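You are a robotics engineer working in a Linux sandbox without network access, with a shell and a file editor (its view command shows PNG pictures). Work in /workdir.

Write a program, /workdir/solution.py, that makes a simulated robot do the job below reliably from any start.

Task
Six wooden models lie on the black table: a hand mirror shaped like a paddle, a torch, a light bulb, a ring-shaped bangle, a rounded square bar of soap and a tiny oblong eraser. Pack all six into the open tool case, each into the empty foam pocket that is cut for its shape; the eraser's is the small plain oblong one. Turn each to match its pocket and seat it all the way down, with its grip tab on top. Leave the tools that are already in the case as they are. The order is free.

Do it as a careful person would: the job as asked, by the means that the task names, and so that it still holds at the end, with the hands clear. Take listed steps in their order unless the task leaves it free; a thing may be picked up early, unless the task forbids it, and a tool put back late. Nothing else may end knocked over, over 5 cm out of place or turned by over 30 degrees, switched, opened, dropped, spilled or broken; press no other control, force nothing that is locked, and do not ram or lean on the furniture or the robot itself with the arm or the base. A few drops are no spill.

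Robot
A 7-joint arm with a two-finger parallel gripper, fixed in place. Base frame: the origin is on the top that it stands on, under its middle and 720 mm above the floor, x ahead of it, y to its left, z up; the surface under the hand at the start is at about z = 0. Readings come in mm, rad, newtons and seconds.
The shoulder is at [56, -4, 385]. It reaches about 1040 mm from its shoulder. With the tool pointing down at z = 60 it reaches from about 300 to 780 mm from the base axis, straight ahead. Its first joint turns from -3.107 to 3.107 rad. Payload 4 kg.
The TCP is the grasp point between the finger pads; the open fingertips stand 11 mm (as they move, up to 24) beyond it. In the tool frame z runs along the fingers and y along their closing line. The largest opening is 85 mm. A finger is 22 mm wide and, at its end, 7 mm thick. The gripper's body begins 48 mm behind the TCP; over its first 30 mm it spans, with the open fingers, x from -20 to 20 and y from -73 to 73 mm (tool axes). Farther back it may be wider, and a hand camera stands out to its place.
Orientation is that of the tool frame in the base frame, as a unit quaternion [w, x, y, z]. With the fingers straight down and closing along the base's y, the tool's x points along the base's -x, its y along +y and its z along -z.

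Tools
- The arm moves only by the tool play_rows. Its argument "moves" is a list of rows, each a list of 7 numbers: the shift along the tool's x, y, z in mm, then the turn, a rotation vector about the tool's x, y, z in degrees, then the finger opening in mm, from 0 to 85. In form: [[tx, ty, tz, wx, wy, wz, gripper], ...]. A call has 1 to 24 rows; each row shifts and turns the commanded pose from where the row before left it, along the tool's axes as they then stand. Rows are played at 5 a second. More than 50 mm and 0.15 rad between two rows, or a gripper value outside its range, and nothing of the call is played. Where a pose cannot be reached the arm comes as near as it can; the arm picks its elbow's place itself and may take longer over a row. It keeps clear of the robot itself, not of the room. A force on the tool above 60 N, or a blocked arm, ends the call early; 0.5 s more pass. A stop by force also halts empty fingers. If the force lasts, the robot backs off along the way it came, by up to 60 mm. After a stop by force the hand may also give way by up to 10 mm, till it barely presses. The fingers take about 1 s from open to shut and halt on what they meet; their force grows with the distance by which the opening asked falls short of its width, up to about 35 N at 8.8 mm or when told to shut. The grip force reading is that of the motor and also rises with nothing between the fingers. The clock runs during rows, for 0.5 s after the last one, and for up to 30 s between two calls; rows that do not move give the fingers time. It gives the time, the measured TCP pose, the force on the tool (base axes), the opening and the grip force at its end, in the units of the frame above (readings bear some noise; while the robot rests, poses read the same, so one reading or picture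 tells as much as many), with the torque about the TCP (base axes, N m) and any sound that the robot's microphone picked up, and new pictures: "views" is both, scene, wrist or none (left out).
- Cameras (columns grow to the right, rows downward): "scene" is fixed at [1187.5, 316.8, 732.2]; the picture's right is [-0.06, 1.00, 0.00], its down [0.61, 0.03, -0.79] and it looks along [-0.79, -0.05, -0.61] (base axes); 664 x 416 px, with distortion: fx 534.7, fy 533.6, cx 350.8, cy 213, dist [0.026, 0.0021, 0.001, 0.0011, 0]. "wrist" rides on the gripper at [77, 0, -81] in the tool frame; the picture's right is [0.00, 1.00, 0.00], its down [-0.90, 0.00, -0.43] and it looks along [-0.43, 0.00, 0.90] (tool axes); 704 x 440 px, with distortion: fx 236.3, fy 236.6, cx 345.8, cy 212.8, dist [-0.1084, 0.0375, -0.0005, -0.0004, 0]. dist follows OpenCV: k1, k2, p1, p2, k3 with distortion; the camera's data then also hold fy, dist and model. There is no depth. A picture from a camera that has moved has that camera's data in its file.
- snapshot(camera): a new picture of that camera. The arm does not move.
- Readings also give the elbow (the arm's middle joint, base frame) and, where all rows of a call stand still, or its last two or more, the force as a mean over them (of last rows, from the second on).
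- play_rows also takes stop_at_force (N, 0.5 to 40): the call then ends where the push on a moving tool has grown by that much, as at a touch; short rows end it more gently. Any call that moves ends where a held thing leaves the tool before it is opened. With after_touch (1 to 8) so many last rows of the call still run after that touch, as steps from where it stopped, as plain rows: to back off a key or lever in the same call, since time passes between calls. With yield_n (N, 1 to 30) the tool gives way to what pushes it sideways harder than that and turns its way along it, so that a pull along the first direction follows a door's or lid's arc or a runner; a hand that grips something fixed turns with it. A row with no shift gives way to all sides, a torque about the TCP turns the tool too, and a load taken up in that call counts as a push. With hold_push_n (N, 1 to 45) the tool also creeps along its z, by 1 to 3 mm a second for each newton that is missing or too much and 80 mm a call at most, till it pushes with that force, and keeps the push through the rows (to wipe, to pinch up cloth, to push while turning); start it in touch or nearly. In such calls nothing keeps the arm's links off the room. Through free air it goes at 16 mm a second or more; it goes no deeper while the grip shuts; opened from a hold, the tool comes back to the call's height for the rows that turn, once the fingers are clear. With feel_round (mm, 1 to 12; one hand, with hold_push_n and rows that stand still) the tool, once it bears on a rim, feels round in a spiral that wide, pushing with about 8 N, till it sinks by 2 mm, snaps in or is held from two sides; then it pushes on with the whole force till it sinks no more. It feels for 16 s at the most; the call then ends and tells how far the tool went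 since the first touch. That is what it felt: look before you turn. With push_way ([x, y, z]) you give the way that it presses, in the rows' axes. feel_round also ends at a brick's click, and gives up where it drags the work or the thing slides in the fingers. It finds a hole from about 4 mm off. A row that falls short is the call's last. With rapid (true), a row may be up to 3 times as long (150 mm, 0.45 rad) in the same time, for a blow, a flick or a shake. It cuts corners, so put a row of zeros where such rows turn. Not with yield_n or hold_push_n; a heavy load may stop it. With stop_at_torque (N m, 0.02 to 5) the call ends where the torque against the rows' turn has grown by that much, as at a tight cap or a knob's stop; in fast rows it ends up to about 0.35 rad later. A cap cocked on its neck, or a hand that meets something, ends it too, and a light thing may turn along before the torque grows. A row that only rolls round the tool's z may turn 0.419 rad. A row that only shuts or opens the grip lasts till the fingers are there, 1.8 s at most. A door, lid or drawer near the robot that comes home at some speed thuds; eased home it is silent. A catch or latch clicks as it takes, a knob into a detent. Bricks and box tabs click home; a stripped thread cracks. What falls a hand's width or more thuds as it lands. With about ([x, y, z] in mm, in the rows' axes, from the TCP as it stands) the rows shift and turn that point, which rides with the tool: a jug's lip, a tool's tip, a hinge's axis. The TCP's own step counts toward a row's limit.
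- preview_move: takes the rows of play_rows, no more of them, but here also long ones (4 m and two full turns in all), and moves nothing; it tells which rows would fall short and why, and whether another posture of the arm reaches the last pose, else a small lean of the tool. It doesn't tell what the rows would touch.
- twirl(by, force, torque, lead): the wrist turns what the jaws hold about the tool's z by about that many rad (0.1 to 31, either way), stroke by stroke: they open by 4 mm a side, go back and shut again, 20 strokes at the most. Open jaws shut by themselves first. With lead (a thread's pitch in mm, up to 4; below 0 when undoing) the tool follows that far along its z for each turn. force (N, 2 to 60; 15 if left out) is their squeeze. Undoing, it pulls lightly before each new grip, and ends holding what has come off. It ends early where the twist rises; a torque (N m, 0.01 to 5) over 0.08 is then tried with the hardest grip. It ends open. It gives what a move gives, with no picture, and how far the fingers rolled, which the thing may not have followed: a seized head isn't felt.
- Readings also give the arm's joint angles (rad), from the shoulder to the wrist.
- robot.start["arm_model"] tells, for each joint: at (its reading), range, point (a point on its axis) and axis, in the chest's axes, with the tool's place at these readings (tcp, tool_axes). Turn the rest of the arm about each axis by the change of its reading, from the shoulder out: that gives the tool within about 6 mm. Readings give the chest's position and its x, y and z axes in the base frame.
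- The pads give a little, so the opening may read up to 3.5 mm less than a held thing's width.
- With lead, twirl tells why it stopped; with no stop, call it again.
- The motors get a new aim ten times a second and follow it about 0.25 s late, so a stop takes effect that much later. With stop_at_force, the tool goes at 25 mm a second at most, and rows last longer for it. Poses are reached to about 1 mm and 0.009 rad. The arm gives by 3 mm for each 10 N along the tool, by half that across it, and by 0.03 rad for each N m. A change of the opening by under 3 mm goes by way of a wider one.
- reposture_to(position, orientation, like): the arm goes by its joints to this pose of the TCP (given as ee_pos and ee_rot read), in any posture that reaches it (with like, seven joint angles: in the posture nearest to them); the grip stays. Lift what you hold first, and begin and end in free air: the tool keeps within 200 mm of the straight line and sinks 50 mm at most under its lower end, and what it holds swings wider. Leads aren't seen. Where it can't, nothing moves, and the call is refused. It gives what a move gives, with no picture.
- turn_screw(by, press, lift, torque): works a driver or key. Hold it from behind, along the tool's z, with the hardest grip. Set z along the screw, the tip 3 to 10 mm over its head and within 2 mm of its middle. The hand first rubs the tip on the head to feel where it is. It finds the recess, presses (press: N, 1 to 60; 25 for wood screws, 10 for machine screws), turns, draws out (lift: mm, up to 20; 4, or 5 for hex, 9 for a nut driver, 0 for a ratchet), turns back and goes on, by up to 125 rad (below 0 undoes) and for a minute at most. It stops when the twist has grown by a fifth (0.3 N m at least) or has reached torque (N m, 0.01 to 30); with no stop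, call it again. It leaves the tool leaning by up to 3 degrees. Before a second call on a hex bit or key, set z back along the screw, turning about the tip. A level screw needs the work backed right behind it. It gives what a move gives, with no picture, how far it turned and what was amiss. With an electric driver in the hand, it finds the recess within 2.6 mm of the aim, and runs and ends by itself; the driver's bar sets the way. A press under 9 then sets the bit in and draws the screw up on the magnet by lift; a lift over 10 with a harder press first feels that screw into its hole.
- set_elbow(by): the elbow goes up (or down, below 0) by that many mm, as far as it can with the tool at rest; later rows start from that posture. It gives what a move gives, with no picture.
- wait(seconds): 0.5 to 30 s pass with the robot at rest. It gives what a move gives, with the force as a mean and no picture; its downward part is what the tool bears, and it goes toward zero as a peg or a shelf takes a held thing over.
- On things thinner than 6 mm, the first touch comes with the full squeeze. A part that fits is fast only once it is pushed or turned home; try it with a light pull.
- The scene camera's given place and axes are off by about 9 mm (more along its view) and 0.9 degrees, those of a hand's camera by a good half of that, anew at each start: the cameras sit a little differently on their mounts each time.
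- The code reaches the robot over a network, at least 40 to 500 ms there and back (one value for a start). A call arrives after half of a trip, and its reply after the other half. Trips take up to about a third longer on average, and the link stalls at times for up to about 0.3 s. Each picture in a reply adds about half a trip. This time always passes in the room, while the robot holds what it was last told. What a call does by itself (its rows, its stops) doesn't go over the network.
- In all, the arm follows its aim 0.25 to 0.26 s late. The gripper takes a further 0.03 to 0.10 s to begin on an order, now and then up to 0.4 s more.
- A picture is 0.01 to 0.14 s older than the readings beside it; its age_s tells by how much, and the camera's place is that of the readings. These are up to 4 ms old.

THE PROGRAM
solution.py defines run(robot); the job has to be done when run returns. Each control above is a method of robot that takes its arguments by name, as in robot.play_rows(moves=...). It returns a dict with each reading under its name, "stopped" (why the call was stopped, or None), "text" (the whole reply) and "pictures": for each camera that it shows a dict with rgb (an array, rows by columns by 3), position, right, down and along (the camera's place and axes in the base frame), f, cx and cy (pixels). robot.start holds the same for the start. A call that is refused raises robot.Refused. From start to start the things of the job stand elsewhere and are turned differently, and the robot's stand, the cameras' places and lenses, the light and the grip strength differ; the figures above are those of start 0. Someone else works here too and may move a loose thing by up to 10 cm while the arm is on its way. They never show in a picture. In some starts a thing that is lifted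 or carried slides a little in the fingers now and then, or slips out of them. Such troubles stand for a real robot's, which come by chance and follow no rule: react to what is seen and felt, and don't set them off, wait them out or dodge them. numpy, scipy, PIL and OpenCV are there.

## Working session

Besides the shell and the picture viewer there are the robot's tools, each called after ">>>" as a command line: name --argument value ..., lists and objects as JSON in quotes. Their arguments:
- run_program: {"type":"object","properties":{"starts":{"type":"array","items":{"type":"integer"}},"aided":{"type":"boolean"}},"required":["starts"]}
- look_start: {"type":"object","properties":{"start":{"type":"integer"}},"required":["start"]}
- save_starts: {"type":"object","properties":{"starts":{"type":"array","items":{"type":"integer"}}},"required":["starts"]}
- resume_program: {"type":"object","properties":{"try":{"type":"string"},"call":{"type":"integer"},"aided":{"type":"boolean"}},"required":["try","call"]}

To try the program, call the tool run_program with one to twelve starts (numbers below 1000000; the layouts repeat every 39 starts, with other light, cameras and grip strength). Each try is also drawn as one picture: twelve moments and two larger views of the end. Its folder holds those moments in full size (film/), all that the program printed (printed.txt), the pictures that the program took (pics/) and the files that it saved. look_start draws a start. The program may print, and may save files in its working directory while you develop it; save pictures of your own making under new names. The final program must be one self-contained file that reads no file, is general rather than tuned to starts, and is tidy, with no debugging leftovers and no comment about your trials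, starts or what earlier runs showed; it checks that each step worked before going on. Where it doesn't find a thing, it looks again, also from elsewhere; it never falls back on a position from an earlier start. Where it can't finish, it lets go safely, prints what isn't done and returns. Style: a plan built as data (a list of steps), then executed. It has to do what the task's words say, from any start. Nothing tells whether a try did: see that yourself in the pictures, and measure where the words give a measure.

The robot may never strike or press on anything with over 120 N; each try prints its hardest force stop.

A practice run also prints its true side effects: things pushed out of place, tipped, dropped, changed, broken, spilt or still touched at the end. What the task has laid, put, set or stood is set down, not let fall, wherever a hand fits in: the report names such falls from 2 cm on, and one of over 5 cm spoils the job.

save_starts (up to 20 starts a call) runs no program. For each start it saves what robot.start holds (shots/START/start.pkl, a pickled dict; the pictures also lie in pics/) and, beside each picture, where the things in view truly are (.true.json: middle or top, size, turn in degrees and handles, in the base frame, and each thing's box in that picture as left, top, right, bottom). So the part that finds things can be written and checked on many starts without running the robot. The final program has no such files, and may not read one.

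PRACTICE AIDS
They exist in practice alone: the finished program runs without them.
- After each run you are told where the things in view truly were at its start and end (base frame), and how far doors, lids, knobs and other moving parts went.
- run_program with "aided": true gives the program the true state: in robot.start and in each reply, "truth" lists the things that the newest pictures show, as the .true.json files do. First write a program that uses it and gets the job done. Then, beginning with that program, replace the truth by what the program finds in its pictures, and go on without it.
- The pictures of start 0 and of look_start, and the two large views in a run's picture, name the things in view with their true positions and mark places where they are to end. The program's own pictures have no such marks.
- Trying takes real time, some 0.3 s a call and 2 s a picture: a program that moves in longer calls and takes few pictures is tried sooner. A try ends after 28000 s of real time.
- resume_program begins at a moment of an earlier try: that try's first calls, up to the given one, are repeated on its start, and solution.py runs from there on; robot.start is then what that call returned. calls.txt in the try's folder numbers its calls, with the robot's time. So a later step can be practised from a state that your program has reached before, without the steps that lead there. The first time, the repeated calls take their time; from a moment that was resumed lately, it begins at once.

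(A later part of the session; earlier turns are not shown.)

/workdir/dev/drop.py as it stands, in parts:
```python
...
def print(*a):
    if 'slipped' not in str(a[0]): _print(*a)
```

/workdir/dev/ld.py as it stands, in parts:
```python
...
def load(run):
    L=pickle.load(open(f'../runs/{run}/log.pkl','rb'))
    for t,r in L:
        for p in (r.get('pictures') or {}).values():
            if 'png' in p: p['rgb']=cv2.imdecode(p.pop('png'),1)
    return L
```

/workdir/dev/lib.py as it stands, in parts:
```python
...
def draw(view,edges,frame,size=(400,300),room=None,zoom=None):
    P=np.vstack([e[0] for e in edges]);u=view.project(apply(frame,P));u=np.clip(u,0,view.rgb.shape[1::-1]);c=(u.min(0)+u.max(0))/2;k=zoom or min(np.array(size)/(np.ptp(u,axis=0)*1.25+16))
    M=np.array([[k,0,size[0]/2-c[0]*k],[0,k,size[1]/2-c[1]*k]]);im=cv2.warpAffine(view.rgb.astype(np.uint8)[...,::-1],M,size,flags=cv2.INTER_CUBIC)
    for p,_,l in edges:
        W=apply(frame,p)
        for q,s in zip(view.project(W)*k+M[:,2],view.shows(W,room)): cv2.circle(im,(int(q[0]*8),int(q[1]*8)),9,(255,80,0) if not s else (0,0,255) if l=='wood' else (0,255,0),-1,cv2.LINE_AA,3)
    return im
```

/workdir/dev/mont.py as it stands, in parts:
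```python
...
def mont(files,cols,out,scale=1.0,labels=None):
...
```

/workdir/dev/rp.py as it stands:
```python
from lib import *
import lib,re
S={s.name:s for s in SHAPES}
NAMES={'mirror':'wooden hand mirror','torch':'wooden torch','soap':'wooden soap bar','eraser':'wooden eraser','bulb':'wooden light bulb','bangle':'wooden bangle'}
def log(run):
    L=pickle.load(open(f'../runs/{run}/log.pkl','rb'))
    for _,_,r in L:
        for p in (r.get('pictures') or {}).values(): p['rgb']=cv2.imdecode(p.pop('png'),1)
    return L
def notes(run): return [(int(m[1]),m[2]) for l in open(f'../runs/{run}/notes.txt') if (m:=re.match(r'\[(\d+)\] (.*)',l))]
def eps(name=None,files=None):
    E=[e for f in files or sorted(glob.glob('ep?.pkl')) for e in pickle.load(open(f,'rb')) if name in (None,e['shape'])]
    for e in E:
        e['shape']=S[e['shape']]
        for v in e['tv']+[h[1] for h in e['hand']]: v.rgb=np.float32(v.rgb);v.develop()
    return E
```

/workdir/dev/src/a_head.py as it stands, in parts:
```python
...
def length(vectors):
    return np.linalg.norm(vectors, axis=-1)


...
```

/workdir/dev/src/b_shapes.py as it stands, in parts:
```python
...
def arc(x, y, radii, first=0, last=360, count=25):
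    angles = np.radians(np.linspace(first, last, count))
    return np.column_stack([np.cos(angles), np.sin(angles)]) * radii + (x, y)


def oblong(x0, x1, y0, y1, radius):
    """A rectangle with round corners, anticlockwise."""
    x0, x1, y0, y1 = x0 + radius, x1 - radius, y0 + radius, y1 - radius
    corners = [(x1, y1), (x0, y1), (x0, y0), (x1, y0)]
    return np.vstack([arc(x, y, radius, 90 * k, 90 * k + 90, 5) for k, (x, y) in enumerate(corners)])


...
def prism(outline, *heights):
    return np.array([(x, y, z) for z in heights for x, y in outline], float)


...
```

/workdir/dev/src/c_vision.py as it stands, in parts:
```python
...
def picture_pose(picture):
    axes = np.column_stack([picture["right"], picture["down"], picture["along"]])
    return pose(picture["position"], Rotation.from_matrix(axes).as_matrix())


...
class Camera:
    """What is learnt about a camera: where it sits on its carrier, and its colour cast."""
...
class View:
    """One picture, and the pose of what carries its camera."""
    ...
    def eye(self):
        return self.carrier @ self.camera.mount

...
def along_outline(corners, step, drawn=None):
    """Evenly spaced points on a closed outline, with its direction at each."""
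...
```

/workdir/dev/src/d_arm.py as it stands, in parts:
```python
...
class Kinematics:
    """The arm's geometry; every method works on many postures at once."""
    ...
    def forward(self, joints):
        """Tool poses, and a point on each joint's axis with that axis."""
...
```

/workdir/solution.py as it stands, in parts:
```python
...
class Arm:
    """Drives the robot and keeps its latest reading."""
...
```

View /workdir/dev/m1.png

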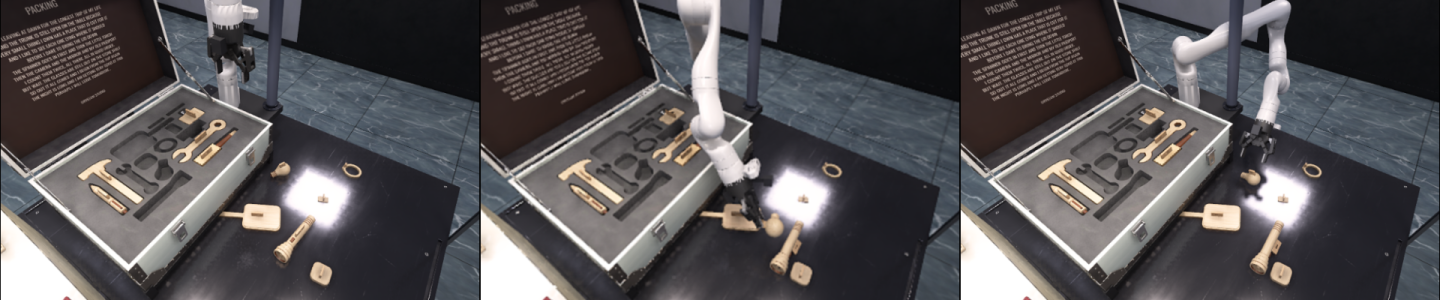

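```bash
cd /workdir/dev; export OMP_NUM_THREADS=1 OPENBLAS_NUM_THREADS=1; cat > t9.py <<'E'
from rp import *
A=[];R=[];dq=[];sing=[]
for run in sorted(glob.glob('../runs/00[567]*')):
    L=pickle.load(open(run+'/log.pkl','rb'));K=Kinematics(L[0][2]);prev=None
    for i,(n,k,r) in enumerate(L):
        if n=='reposture_to':
            a=np.array(prev['joint angles']);b=np.array(k['like'])
            if 'refused' in r:
                if i<70: R.append(b)
            else:
                A.append(b);dq.append(np.abs(b-r['joint angles']).max())
                if a[5]*b[5]<0 or min(abs(a[5]),abs(b[5]))<.2: sing.append((round(a[5],2),round(b[5],2),round(dq[-1],2)))
        if 'joint angles' in r: prev=r
A=np.array(A);R=np.array(R);print(np.percentile(dq,[50,90,99,100]));print(len(sing),np.array(sing)[:24].tolist())
def d(Q,p):
    P=K.forward(Q)[1];s=np.linspace(0,1,12)[:,None];X=np.concatenate([P[:,[a]]+s*(P[:,[a+2]]-P[:,[a]]) for a in(1,3)],1)
    return length(X[...,:2]-p).min(1)
print('post',np.sort(d(A,(-80,155)))[:14].round(),d(R,(-80,155)).round())
print(A[np.argsort(d(A,(-80,155)))[:6]])
best=sorted(((d(A,(x,y))<d(R,(x,y)).max()).sum(),x,y) for x in range(-400,60,20) for y in range(-100,400,20));print(best[:5])
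# where is the post in the scene pictures
ims=[]
for s in (0,7,14,21):
    st=pickle.load(open(f'../shots/{s}/start.pkl','rb'));p=st['pictures']['scene'];v=View(p,Camera(np.eye(4)),picture_pose(p))
    pts=np.vstack([prism(arc(-80,155,30),88,300),along_outline(prism(oblong(-135,108,-150,210,1),88),12)[0]])
    ims.append(draw(v,[(pts,pts,'wood')],np.eye(4),(330,330)))
mont(ims,4,'m1.png')
E
python t9.py
```

```text
[0.02 0.04 0.08 0.21]
44 [[0.48, 0.06, 0.01], [0.06, -0.35, 0.03], [-0.2, 0.36, 0.01], [0.33, 0.06, 0.11], [0.06, -0.2, 0.05], [-0.2, -0.46, 0.02], [-0.7, -0.13, 0.04], [-0.13, 0.44, 0.01], [0.31, -0.32, 0.04], [-0.38, 0.17, 0.05], [0.18, 0.71, 0.04], [0.55, 0.16, 0.06], [0.15, -0.24, 0.04], [-0.32, 0.42, 0.01], [0.59, 0.11, 0.05], [0.1, -0.37, 0.0], [-0.3, 0.3, 0.02], [0.52, 0.05, 0.12], [0.04, -0.42, 0.02], [-0.32, 0.03, 0.1], [0.01, 0.39, 0.07], [0.69, 0.14, 0.01], [0.15, -0.41, 0.0], [-0.33, 0.12, 0.01]]
post [112. 116. 117. 118. 119. 121. 123. 124. 125. 125. 127. 129. 129. 129.] [131. 113. 123. 135. 138. 119.]
[[ 1.78  1.03 -0.69  1.77  1.13  1.22  1.58]
 [ 1.75  0.92 -0.    0.83  0.49  1.49 -1.82]
 [ 1.74  0.92 -0.    0.84  0.49  1.49 -1.81]
 [ 1.74  0.93 -0.35  1.58  0.75  1.15  1.81]
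 [ 1.3   0.25 -0.69  1.91  0.28  1.1   1.02]
 [ 1.72  0.73  0.    1.25  0.55  1.1  -1.56]]
[(np.int64(6), -80, 240), (np.int64(6), -60, 240), (np.int64(7), -100, 220), (np.int64(7), -60, 260), (np.int64(7), -40, 240)]
```

View /workdir/dev/m1.png

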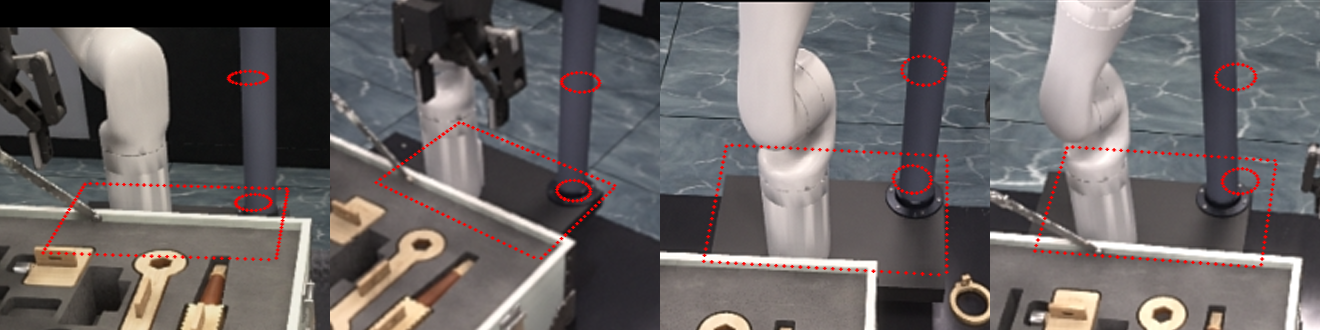

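```bash
cd /workdir/dev; cat > probe.py <<'E'

def run(robot):
    arm=Arm(robot);K=arm.kinematics
    def go(q,like=True):
        T=K.forward(np.array(q)[None])[0][0]
        try:
            r=robot.reposture_to(position=T[:3,3].tolist(),orientation=np.roll(Rotation.from_matrix(T[:3,:3]).as_quat(),1).tolist(),like=list(map(float,q)))
            arm.reading=r;return f"{np.abs(np.array(r['joint angles'])-q).max():.2f}"
        except robot.Refused as e: return 'NO'
    a=arm.joints;b=np.array([1.06,.79,-.15,1.66,1.64,.14,-.4]);out=[]
    for s in (.3,.6,.8,.9,1,1.1,1.3,1.6,2):
        r=go(a+s*(b-a));out.append((s,r,go(a) if r!='NO' else ''))
    print(out);out=[]
    c=np.array([1.64,.61,-.2,1.29,.36,1.33,-.34]);d=np.array([1.62,.45,-.26,1.52,.28,1.24,.4])
    print([go(q) for q in np.linspace(arm.joints,c,4)[1:]])
    for s in (.3,.6,.8,1,1.3):
        r=go(c+s*(d-c));out.append((s,r,go(c) if r!='NO' else ''))
    print(out);out=[]
    for j,v in ((0,-.05),(0,-.1),(0,-.2),(0,-.4),(1,.1),(2,.25),(3,-.2),(6,-.7),(6,.5)):
        r=go(d+v*np.eye(7)[j]);out.append((j,v,r,go(c) if r!='NO' else ''))
    print(out)
E
cat src/*.py probe.py > ../solution.py
```

```text
(no output)
```

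>>> resume_program --try "007_start7" --call 76 --aided true

```text
start 7: the program crashed; ended at 220 s after 0 calls; force stops 0; side effects: none; picture: runs/008_start7/film.png
truly, at the start (base frame, mm): wooden hand mirror middle [465.0, 390.0, 18.0], turned 120.0 degrees; mirror pocket top [494.0, -47.0, 189.0], turned 0.0 degrees; wooden bangle middle [30.0, 636.0, 16.0], turned -3.0 degrees; bangle pocket top [486.0, 48.0, 191.0], turned 60.0 degrees; wooden eraser middle [232.0, 597.0, 16.0], turned 115.0 degrees; eraser pocket top [404.0, 3.0, 193.0], turned -90.0 degrees; wooden soap bar middle [498.0, 712.0, 20.0], turned -173.0 degrees; soap pocket top [580.0, 49.0, 185.0], turned -90.0 degrees; wooden light bulb middle [218.0, 390.0, 38.0], turned -32.0 degrees; bulb pocket top [571.0, 129.0, 165.0], turned -128.0 degrees; wooden torch middle [435.0, 589.0, 29.0], turned -6.0 degrees; torch pocket top [642.0, 206.0, 173.0], turned 180.0 degrees; wooden screwdriver middle [376.0, 205.0, 205.0], turned 180.0 degrees; large wooden spanner middle [388.0, 132.0, 211.0], turned 1.0 degrees; near case latch middle [333.0, 326.0, 168.0], turned to 176.0 degrees (shut 0.0, open 176.0); wooden perfume bottle middle [307.0, -4.0, 209.0], turned 92.0 degrees
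truly, at the end (base frame, mm): wooden hand mirror middle [465.0, 390.0, 18.0], turned 120.0 degrees; mirror pocket top [494.0, -47.0, 189.0], turned 0.0 degrees; wooden bangle middle [30.0, 636.0, 16.0], turned -3.0 degrees; bangle pocket top [486.0, 48.0, 191.0], turned 60.0 degrees; wooden eraser middle [84.0, 669.0, 16.0], turned 113.0 degrees; eraser pocket top [404.0, 3.0, 193.0], turned -90.0 degrees; wooden soap bar middle [498.0, 712.0, 20.0], turned -173.0 degrees; soap pocket top [580.0, 49.0, 185.0], turned -90.0 degrees; wooden light bulb middle [132.0, 656.0, 35.0], turned 125.0 degrees; bulb pocket top [571.0, 129.0, 165.0], turned -128.0 degrees; wooden torch middle [435.0, 589.0, 29.0], turned -6.0 degrees; torch pocket top [642.0, 206.0, 173.0], turned 180.0 degrees; near case latch middle [333.0, 326.0, 168.0], turned to 176.0 degrees (shut 0.0, open 176.0); wooden screwdriver middle [376.0, 205.0, 205.0], turned 180.0 degrees; large wooden spanner middle [388.0, 132.0, 211.0], turned 1.0 degrees
truly, parts that move: near case latch turns from 0 (shut) to 176 (open) degrees: 176 at the start, 176 to 176 on the way, 176 at the end; far case latch turns from 0 (shut) to 176 (open) degrees: 176 at the start, 176 to 176 on the way, 176 at the end
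Traceback (most recent call last):
  File "solution.py", line 1684, in run
    arm=Arm(robot);K=arm.kinematics
  File "solution.py", line 1271, in __init__
    self.given_mount = inverse(self.tool) @ picture_pose(robot.start["pictures"]["wrist"])
                                                         ~~~~~~~~~~~~~~~~~~~~~~~^^^^^^^^^
KeyError: 'wrist'
```

```bash
cd /workdir/dev; sed -i 's/    arm=Arm(robot);K=/    robot.start["pictures"]=robot.snapshot(camera="wrist")["pictures"];arm=Arm(robot);K=/' probe.py; cat src/*.py probe.py > ../solution.py
```

```text
(no output)
```

>>> resume_program --try "007_start7" --call 76 --aided true

```text
start 7: the program ran to its end; ended at 372 s after 46 calls; force stops 0; side effects: none; picture: runs/009_start7/film.png
truly, at the start (base frame, mm): wooden hand mirror middle [465.0, 390.0, 18.0], turned 120.0 degrees; mirror pocket top [494.0, -47.0, 189.0], turned 0.0 degrees; wooden bangle middle [30.0, 636.0, 16.0], turned -3.0 degrees; bangle pocket top [486.0, 48.0, 191.0], turned 60.0 degrees; wooden eraser middle [232.0, 597.0, 16.0], turned 115.0 degrees; eraser pocket top [404.0, 3.0, 193.0], turned -90.0 degrees; wooden soap bar middle [498.0, 712.0, 20.0], turned -173.0 degrees; soap pocket top [580.0, 49.0, 185.0], turned -90.0 degrees; wooden light bulb middle [218.0, 390.0, 38.0], turned -32.0 degrees; bulb pocket top [571.0, 129.0, 165.0], turned -128.0 degrees; wooden torch middle [435.0, 589.0, 29.0], turned -6.0 degrees; torch pocket top [642.0, 206.0, 173.0], turned 180.0 degrees; wooden screwdriver middle [376.0, 205.0, 205.0], turned 180.0 degrees; large wooden spanner middle [388.0, 132.0, 211.0], turned 1.0 degrees; near case latch middle [333.0, 326.0, 168.0], turned to 176.0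 degrees (shut 0.0, open 176.0); wooden perfume bottle middle [307.0, -4.0, 209.0], turned 92.0 degrees
truly, at the end (base frame, mm): wooden hand mirror middle [465.0, 390.0, 18.0], turned 120.0 degrees; mirror pocket top [494.0, -47.0, 189.0], turned 0.0 degrees; wooden bangle middle [30.0, 636.0, 16.0], turned -3.0 degrees; bangle pocket top [486.0, 48.0, 191.0], turned 60.0 degrees; wooden eraser middle [84.0, 669.0, 16.0], turned 113.0 degrees; eraser pocket top [404.0, 3.0, 193.0], turned -90.0 degrees; wooden soap bar middle [498.0, 712.0, 20.0], turned -173.0 degrees; soap pocket top [580.0, 49.0, 185.0], turned -90.0 degrees; wooden light bulb middle [132.0, 656.0, 35.0], turned 125.0 degrees; bulb pocket top [571.0, 129.0, 165.0], turned -128.0 degrees; wooden torch middle [435.0, 589.0, 29.0], turned -6.0 degrees; torch pocket top [642.0, 206.0, 173.0], turned 180.0 degrees; near case latch middle [333.0, 326.0, 168.0], turned to 176.0 degrees (shut 0.0, open 176.0)
truly, parts that move: near case latch turns from 0 (shut) to 176 (open) degrees: 176 at the start, 176 to 176 on the way, 176 at the end; far case latch turns from 0 (shut) to 176 (open) degrees: 176 at the start, 176 to 176 on the way, 176 at the end
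[(0.3, '0.02', '0.01'), (0.6, '0.06', '0.03'), (0.8, '0.07', '0.02'), (0.9, '0.07', '0.02'), (1, '0.03', '0.02'), (1.1, '0.02', '0.03'), (1.3, '0.05', '0.03'), (1.6, '0.03', '0.03'), (2, '0.04', '0.04')]
['0.08', '0.01', '0.00']
[(0.3, '0.02', '0.00'), (0.6, '0.00', '0.01'), (0.8, '0.02', '0.01'), (1, '0.05', '0.01'), (1.3, 'NO', '')]
[(0, -0.05, '0.05', '0.01'), (0, -0.1, '0.06', '0.01'), (0, -0.2, '0.02', '0.01'), (0, -0.4, '0.02', '0.01'), (1, 0.1, '0.02', '0.01'), (2, 0.25, '0.04', '0.01'), (3, -0.2, 'NO', ''), (6, -0.7, 'NO', ''), (6, 0.5, 'NO', '')]
```

```bash
cd /workdir/dev; ls; wc -l src/*.py; cat build.sh; cat ed.py; cat nt.sh; ls /workdir /workdir/runs
```

```text
ba.py
ba_004_start27.pkl
ba_004_start3.pkl
build.sh
chk.py
drop.py
ed.py
env.py
env2.py
ep.py
ep1.pkl
exp2.py
explib.py
ld.py
lib.py
m1.png
m2.png
mont.py
nt.sh
o1.txt
o2.txt
objv.py
old
ortho.png
ortho.py
probe.py
rp.py
sh.py
shapefit.py
src
t1.py
t10.py
t11.py
t12.py
t13.py
t2.py
t3.py
t4.py
t5.py
t6.py
t7.py
t8.py
t9.py
tab.py
wrap.py
  108 src/a_head.py
  210 src/b_shapes.py
  429 src/c_vision.py
  222 src/d_arm.py
  289 src/e_plan.py
  423 src/f_job.py
 1681 total
#!/bin/bash
cd /workdir/dev; cat src/*.py > ../solution.py; [ "$1" = final ] || cat wrap.py $1 >> ../solution.py; cd ..; python -c "import solution"; rm -rf __pycache__; wc -l solution.py
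class Ed:
    def __init__(s,p): s.p='/workdir/dev/'+p;s.s=open(s.p).read()
    def __enter__(s): return s
    def __exit__(s,t,*a):
        if t is None: open(s.p,'w').write(s.s)
    def rep(s,a,b): assert s.s.count(a)==1,(s.s.count(a),a);s.s=s.s.replace(a,b)
    def span(s,a,b,new):
        assert s.s.count(a)==1,(s.s.count(a),a);i=s.s.index(a);j=s.s.index(b,i+len(a)) if b else len(s.s);s.s=s.s[:i]+new+s.s[j:]
#!/bin/bash
# nt.sh run [from to] : compact notes
awk -v a=${2:-0} -v b=${3:-99999} '{n=substr($1,2)+0; if(n>=a&&n<=b) print}' /workdir/runs/$1/notes.txt | grep -vE "recover|search .* cpu=0.0|align|stopped play_rows touch" | sed -E 's/t=[0-9]+ cpu=[0-3]\.[0-9] ?//; s/t=[0-9]+ cpu/cpu/; s/ready.*//; s/\.0\b//g; s/, / /g; s/measure_load/ml/; s/est-true //; s/twist=0 //; s/esc=\[0 0 45\] //; s/choose_grip/grip/' | cut -c1-150
/workdir:
dev
pics
runs
shots
solution.py
start0

/workdir/runs:
003_start19
004_start27
004_start3
004_start6
005_start0
006_start10
006_start12
006_start26
006_start4
006_start5
006_start9
007_start1
007_start14
007_start2
007_start7
008_start7
009_start7
```

```bash
cd /workdir/dev; cat src/a_head.py src/b_shapes.py
```

```text
"""Pack six wooden models into the foam pockets of a tool case.

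Lengths are in mm and angles in rad. A pose is a 4 x 4 matrix. The case's frame has its origin
on the table below the foam, x along the hinge and y from the lid towards the latches.
"""
import itertools
from contextlib import suppress
from copy import copy
from dataclasses import dataclass, replace
from functools import cache, cached_property, partial

import cv2
import numpy as np
from numpy.linalg import inv as inverse
from scipy.sparse.csgraph import dijkstra
from scipy.spatial import ConvexHull
from scipy.spatial.transform import Rotation


class Setback(Exception):
    """A step did not work."""


class DeadEnd(Setback):
    """A step cannot work as things stand."""


# ---------------------------------------------------------------------------------- geometry

def pose(shift=(0, 0, 0), turn=(0, 0, 0)):
    """The pose with this origin and this rotation vector or matrix."""
    result = np.eye(4)
    result[:3, :3] = turn if np.ndim(turn) == 2 else cv2.Rodrigues(np.array(turn, float))[0]
    result[:3, 3] = shift
    return result


def flat_pose(x, y, yaw, z=0.0):
    return pose((x, y, z), (0, 0, yaw))


def apply(frame, points):
    return np.asarray(points, float) @ frame[:3, :3].T + frame[:3, 3]


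def carry(frames, points):
    """The same points in each of many frames."""
    return points @ frames[:, :3, :3].transpose(0, 2, 1) + frames[:, None, :3, 3]


def shifted(frame, shift):
    return pose(shift) @ frame


def raised(frame, height):
    return shifted(frame, (0, 0, height))


def turned_about(point, turn):
    """The motion that turns by this rotation vector about a point."""
    return pose(point, turn) @ pose(-np.asarray(point))


def turn_vector(matrix):
    return Rotation.from_matrix(matrix[..., :3, :3]).as_rotvec()


def turn_onto(a, b):
    """The rotation vector that takes one direction to another."""
    return Rotation.align_vectors([b], [a])[0].as_rotvec()


def yaw_of(frame):
    return np.arctan2(frame[1, 0], frame[0, 0])


def tilt_of(frame):
    return np.arccos(np.clip(frame[2, 2], -1, 1))


def length(vectors):
    return np.linalg.norm(vectors, axis=-1)


def unit(vectors):
    vectors = np.asarray(vectors, float)
    return vectors / np.maximum(length(vectors), 1e-9)[..., None]


def difference(a, b):
    """Distance and angle between two poses."""
    return length(a[:3, 3] - b[:3, 3]), length(turn_vector(inverse(a) @ b))


def box_distance(points, low, high):
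    """Signed distance from an axis-aligned box."""
    outside = np.array([np.maximum(low[k] - points[..., k], points[..., k] - high[k]) for k in range(3)])
    return np.sqrt((np.maximum(outside, 0) ** 2).sum(0)) + np.minimum(outside.max(0), 0)


def rod_distance(points, a, b, radius):
    a, along = np.asarray(a, float), np.subtract(b, a)
    share = np.clip((points - a) @ along / (along @ along), 0, 1)
    return length(points - a - share[..., None] * along) - radius


TOOL_DOWN = pose(turn=(0, np.pi, 0))


# ------------------------------------------------------------- shapes of the models and foam

def arc(x, y, radii, first=0, last=360, count=25):
    angles = np.radians(np.linspace(first, last, count))
    return np.column_stack([np.cos(angles), np.sin(angles)]) * radii + (x, y)


def oblong(x0, x1, y0, y1, radius):
    """A rectangle with round corners, anticlockwise."""
    x0, x1, y0, y1 = x0 + radius, x1 - radius, y0 + radius, y1 - radius
    corners = [(x1, y1), (x0, y1), (x0, y0), (x1, y0)]
    return np.vstack([arc(x, y, radius, 90 * k, 90 * k + 90, 5) for k, (x, y) in enumerate(corners)])


def both_sides(half):
    """An outline from its half with positive y, listed towards negative x."""
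    half = np.array(half, float)
    return np.vstack([half, half[::-1] * (1, -1)])


def prism(outline, *heights):
    return np.array([(x, y, z) for z in heights for x, y in outline], float)


def block(low, high):
    return np.array(list(itertools.product(*zip(low, high))), float)


def slab(x0, x1, half_width, radius, height, bevel):
    """A plate with round corners, its edges bevelled by this inset and rise."""
    inset, rise = bevel
    inner = oblong(x0 + inset, x1 - inset, inset - half_width, half_width - inset, radius - inset)
    outer = oblong(x0, x1, -half_width, half_width, radius)
    return np.vstack([prism(outer, rise, height - rise), prism(inner, 0, height)])


def turned(*profile):
    """A solid round the x axis, from pairs of x and radius."""
    return np.array([(x, y, z) for x, radius in profile for y, z in arc(0, 0, radius)[:-1]])


@dataclass(eq=False)
class Shape:
    """A model, standing on z = 0 with its tab up and along x."""
    name: str
    body: list                  # convex parts, as their corners
    tab: np.ndarray             # pose of the middle of the tab's top
    tab_size: tuple             # length, thickness, height
    centre: tuple               # of its weight
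    pinches: list               # middle, direction and width of each place where the body can be gripped
    pocket: np.ndarray          # outline of its pocket
    seat: np.ndarray            # its pose in the case when packed
    symmetry: int = 1           # in how many turns it fits the pocket
    axle: np.ndarray = None     # frame whose x is the axis on which it can roll

    @cached_property
    def parts(self):
        long, thick, high = self.tab_size
        return [*self.body, apply(self.tab, block((-long / 2, -thick / 2, -high), (long / 2, thick / 2, 0)))]

    @cached_property
    def corners(self):
        return np.vstack(self.parts)

    @cached_property
    def radius(self):
        return length(self.corners - self.centre).max()

    @cached_property
    def boxes(self):
        """A few boxes that hold all of it."""
        parts = self.parts if len(self.body) < 5 else [np.vstack(self.body), self.parts[-1]]
        return [(part.min(0), part.max(0)) for part in parts]

    @cached_property
    def cloud(self):
        """Points spread through its boxes."""
        return np.array([point for low, high in self.boxes for point in itertools.product(
            *(np.linspace(a, b, 2 + int((b - a) / 30)) for a, b in zip(low, high)))])

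    @cached_property
    def seats(self):
        return [self.seat @ flat_pose(0, 0, 2 * np.pi * k / self.symmetry) for k in range(self.symmetry)]

    def on_table(self, turn):
        """Its pose when it is turned like this and touches the table, its centre over the origin."""
        frame = pose(turn=turn)
        x, y, _ = apply(frame, self.centre)
        return shifted(frame, (-x, -y, -apply(frame, self.corners)[:, 2].min()))

    @cached_property
    def rests(self):
        """The poses in which it can lie on the table, upright first."""
        if self.axle is not None:
            turns = [roll * self.axle[:3, 0] for roll in (0.5, -0.5, 1, -1, 1.5, -1.5, 2, -2)]
        else:
            planes = ConvexHull(self.corners - self.centre).equations
            normals, heights = planes[:, :3], -planes[:, 3]
            stable = (((normals * heights[:, None]) @ normals.T - heights).max(1) < 0.01) & (heights < 60)
            downs = [(0, 0, -1)]
            for down in normals[stable][np.argsort(heights[stable])]:
                if np.dot(downs, down).max() < 0.9:
                    downs.append(down)
            turns = sorted((turn_onto(down, downs[0]) for down in downs[1:]), key=length)
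        return [flat_pose(-self.centre[0], -self.centre[1], 0), *map(self.on_table, turns)]

    @cached_property
    def tilts(self):
        """The poses on an edge from which it settles upright by itself, the flattest first."""
        def height(turn):
            return apply(self.on_table(turn), self.centre)[2]

        turns = [tilt * axis for tilt in (0.25, 0.5, 0.75, 0.9, 1.1) for axis in prism(arc(0, 0, 1, 0, 270, 4), 0)]
        return [self.on_table(turn) for turn in turns if self.axle is None
                and height(turn) < min(self.centre[2] + 32, height(turn + 0.15 * unit(turn)) - 0.3)]

    def distance(self, points):
        """Distance from its boxes."""
        return np.min([box_distance(points, *box) for box in self.boxes], axis=0)

    def close_distance(self, points):
        """Distance from the planes of its faces."""
        planes = [np.unique(ConvexHull(part).equations.round(4), axis=0).T for part in self.parts]
        return np.array([np.min([(group @ faces[:3] + faces[3]).max(1) for faces in planes], axis=0)
                         for group in points])


def pinches_round(axle, x, width):
    return [(apply(axle, (x, 0, 0)), axle[:3, 1:3] @ way, width) for way in arc(0, 0, 1, 0, 170, 18)]


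def mirror_shape():
    body = [slab(-10.6, 129.7, 52.1, 18.4, 13, (1.8, 2.1)), slab(-129.8, 0, 9.2, 5, 12.7, (1.8, 2.1))]
    pocket = both_sides([*arc(112, 34, 21, 0, 90, 6), *arc(8, 34, 21, 90, 180, 6), (-13, 12),
                         *arc(-125, 4, 8, 90, 180, 4)])
    return Shape("mirror", body, tab=pose((42.8, 0, 35.4)), tab_size=(44, 7, 19.7), centre=(43, 0, 7),
                 pinches=[((-32, 0, 6.4), (0, 1, 0), 18.4)], pocket=pocket, seat=flat_pose(-6, -96.8, 0, 189))


def torch_shape():
    axle = pose((0, 0, 22.7), (0, -0.065, 0))
    body = [apply(axle, turned((x, radius), (98.8, radius)))
            for x, radius in ((-97.6, 15.5), (50.1, 19.2), (63.7, 22.9), (77.5, 26.5))]
    pocket = both_sides([(102, 29.4), (73, 29.4), (43, 19.8), (-102, 19.8)])
    return Shape("torch", body, tab=axle @ pose((-11.1, 0, 33.8)), tab_size=(49.6, 7, 20), centre=(18, 0, 24),
                 pinches=pinches_round(axle, 31, 31), pocket=pocket, seat=flat_pose(142, 155.6, np.pi, 173),
                 axle=axle)


def bulb_shape():
    axle = pose((-16.4, 0, 27.9), (0, 0.266, 0))
    body = [turned(*arc(0, 0, 28, 180, 60, 10), (25.1, 17.5)), turned((25.1, 17.5), (37.6, 12.8)),
            turned((37.6, 12.8), (55.2, 12.4), (61.7, 4))]
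    pocket = both_sides([(47.5, 13), (44, 15.5), (20, 16.5), (12, 20), *arc(-17, 0, 31, 55, 180, 10)])
    return Shape("bulb", [apply(axle, part) for part in body], tab=pose((-4.3, 0, 72.5), (0, 0.231, 0)),
                 tab_size=(26, 7.5, 20), centre=(-9, 0, 27), pinches=pinches_round(axle, 0, 56), pocket=pocket,
                 seat=flat_pose(71, 79, np.radians(-128), 165), axle=axle)


def bangle_shape():
    outer, inner = arc(0.2, 1.7, (33.9, 37.9)), arc(0.2, 1.7, (25.6, 29))
    body = [prism([*outer[k:k + 2], *inner[k:k + 2]], 0, 11.6) for k in range(len(outer) - 1)]
    body.append(prism(oblong(-13.8, 13.8, -39.3, -29, 3), 0, 11.6))
    pocket = np.array([*arc(0, 1.5, (36.7, 41), -62, 242), (-17, -39), (-13, -42.5), (13, -42.5), (17, -39)])
    return Shape("bangle", body, tab=pose((0, -32.4, 31)), tab_size=(11.5, 7.3, 18.7), centre=(0, -2, 7),
                 pinches=[((0.2, 1.7, 5.8), (1, 0, 0), 67.8)], pocket=pocket,
                 seat=flat_pose(-14, -2.1, np.radians(60), 191))


def soap_shape():
    return Shape("soap", [slab(-30.8, 30.8, 30.8, 17, 21.6, (4, 5.5))], tab=pose((0, 0, 38.8)),
                 tab_size=(35.6, 7, 19.9), centre=(0, 0, 12),
                 pinches=[((0, 0, 10.8), way, 61.6) for way in ((1, 0, 0), (0, 1, 0))],
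                 pocket=oblong(-34, 34, -34, 34, 21), seat=flat_pose(80, -0.9, 0, 185), symmetry=4)


def eraser_shape():
    return Shape("eraser", [slab(-12.1, 12.1, 20, 4.7, 9.8, (2.5, 2.1))], tab=pose((0, 0, 30.9)),
                 tab_size=(22, 5.3, 21.1), centre=(0, 0, 8),
                 pinches=[((0, 0, 5), (1, 0, 0), 24.2), ((0, 0, 5), (0, 1, 0), 40)],
                 pocket=oblong(-20, 20, -31.7, 31.7, 8), seat=flat_pose(-96, -46.9, 0, 193), symmetry=2)


SHAPES = [bulb_shape(), torch_shape(), mirror_shape(), soap_shape(), bangle_shape(), eraser_shape()]
FOAM_TOP = 209
FOAM = oblong(-314.5, 340.5, -221, 254, 1)
OTHER_POCKETS = [
    oblong(-235, -137.3, -137.6, -120.1, 4),
    oblong(-118.8, -40.4, -136.2, -120.5, 4),
    np.array([(-194.4, -5.6), (-64.8, -5.6), (-64.8, 37.4), (-96, 37.4), (-96, 54.6), (-163.2, 54.6),
              (-163.2, 37.4), (-194.4, 37.4)]),
    np.array([*arc(146.2, 105.3, 23.2, -57, 237, 15), *arc(146.2, -35, 24.5, 121, 243, 8), (140.5, -53),
              (140.5, -32), (151.9, -32), (151.9, -53), *arc(146.2, -35, 24.5, -63, 59, 8)]),
]
PACKED_TOOLS = [
    oblong(-241, -146, -74, -12, 5),
    oblong(-117, -15, 135, 175, 1),
    np.array([(-228, 148), (-117, 142), (-117, 168), (-228, 162)]),
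    np.array([*arc(-211, 80.5, 32.5, 30, 330, 15), *arc(-12, 82.5, 34, 208, 335, 8), (-18, 69), (-26, 82.5),
              (-18, 96), *arc(-12, 82.5, 34, 25, 152, 8)]),
    np.array([(186.5, 116), (186.5, -85), (177, -105), (144, -103), (149, -121), (171, -133), (203, -138),
              (251, -136), (251, -101), (212, -107), (212, 116)]),
    np.array([(237, 100), (237, -40), (246, -66), (257, -40), (257, 100)]),
]


def pocket_outline(shape):
    return apply(shape.seat, prism(shape.pocket, 0))[:, :2]
```

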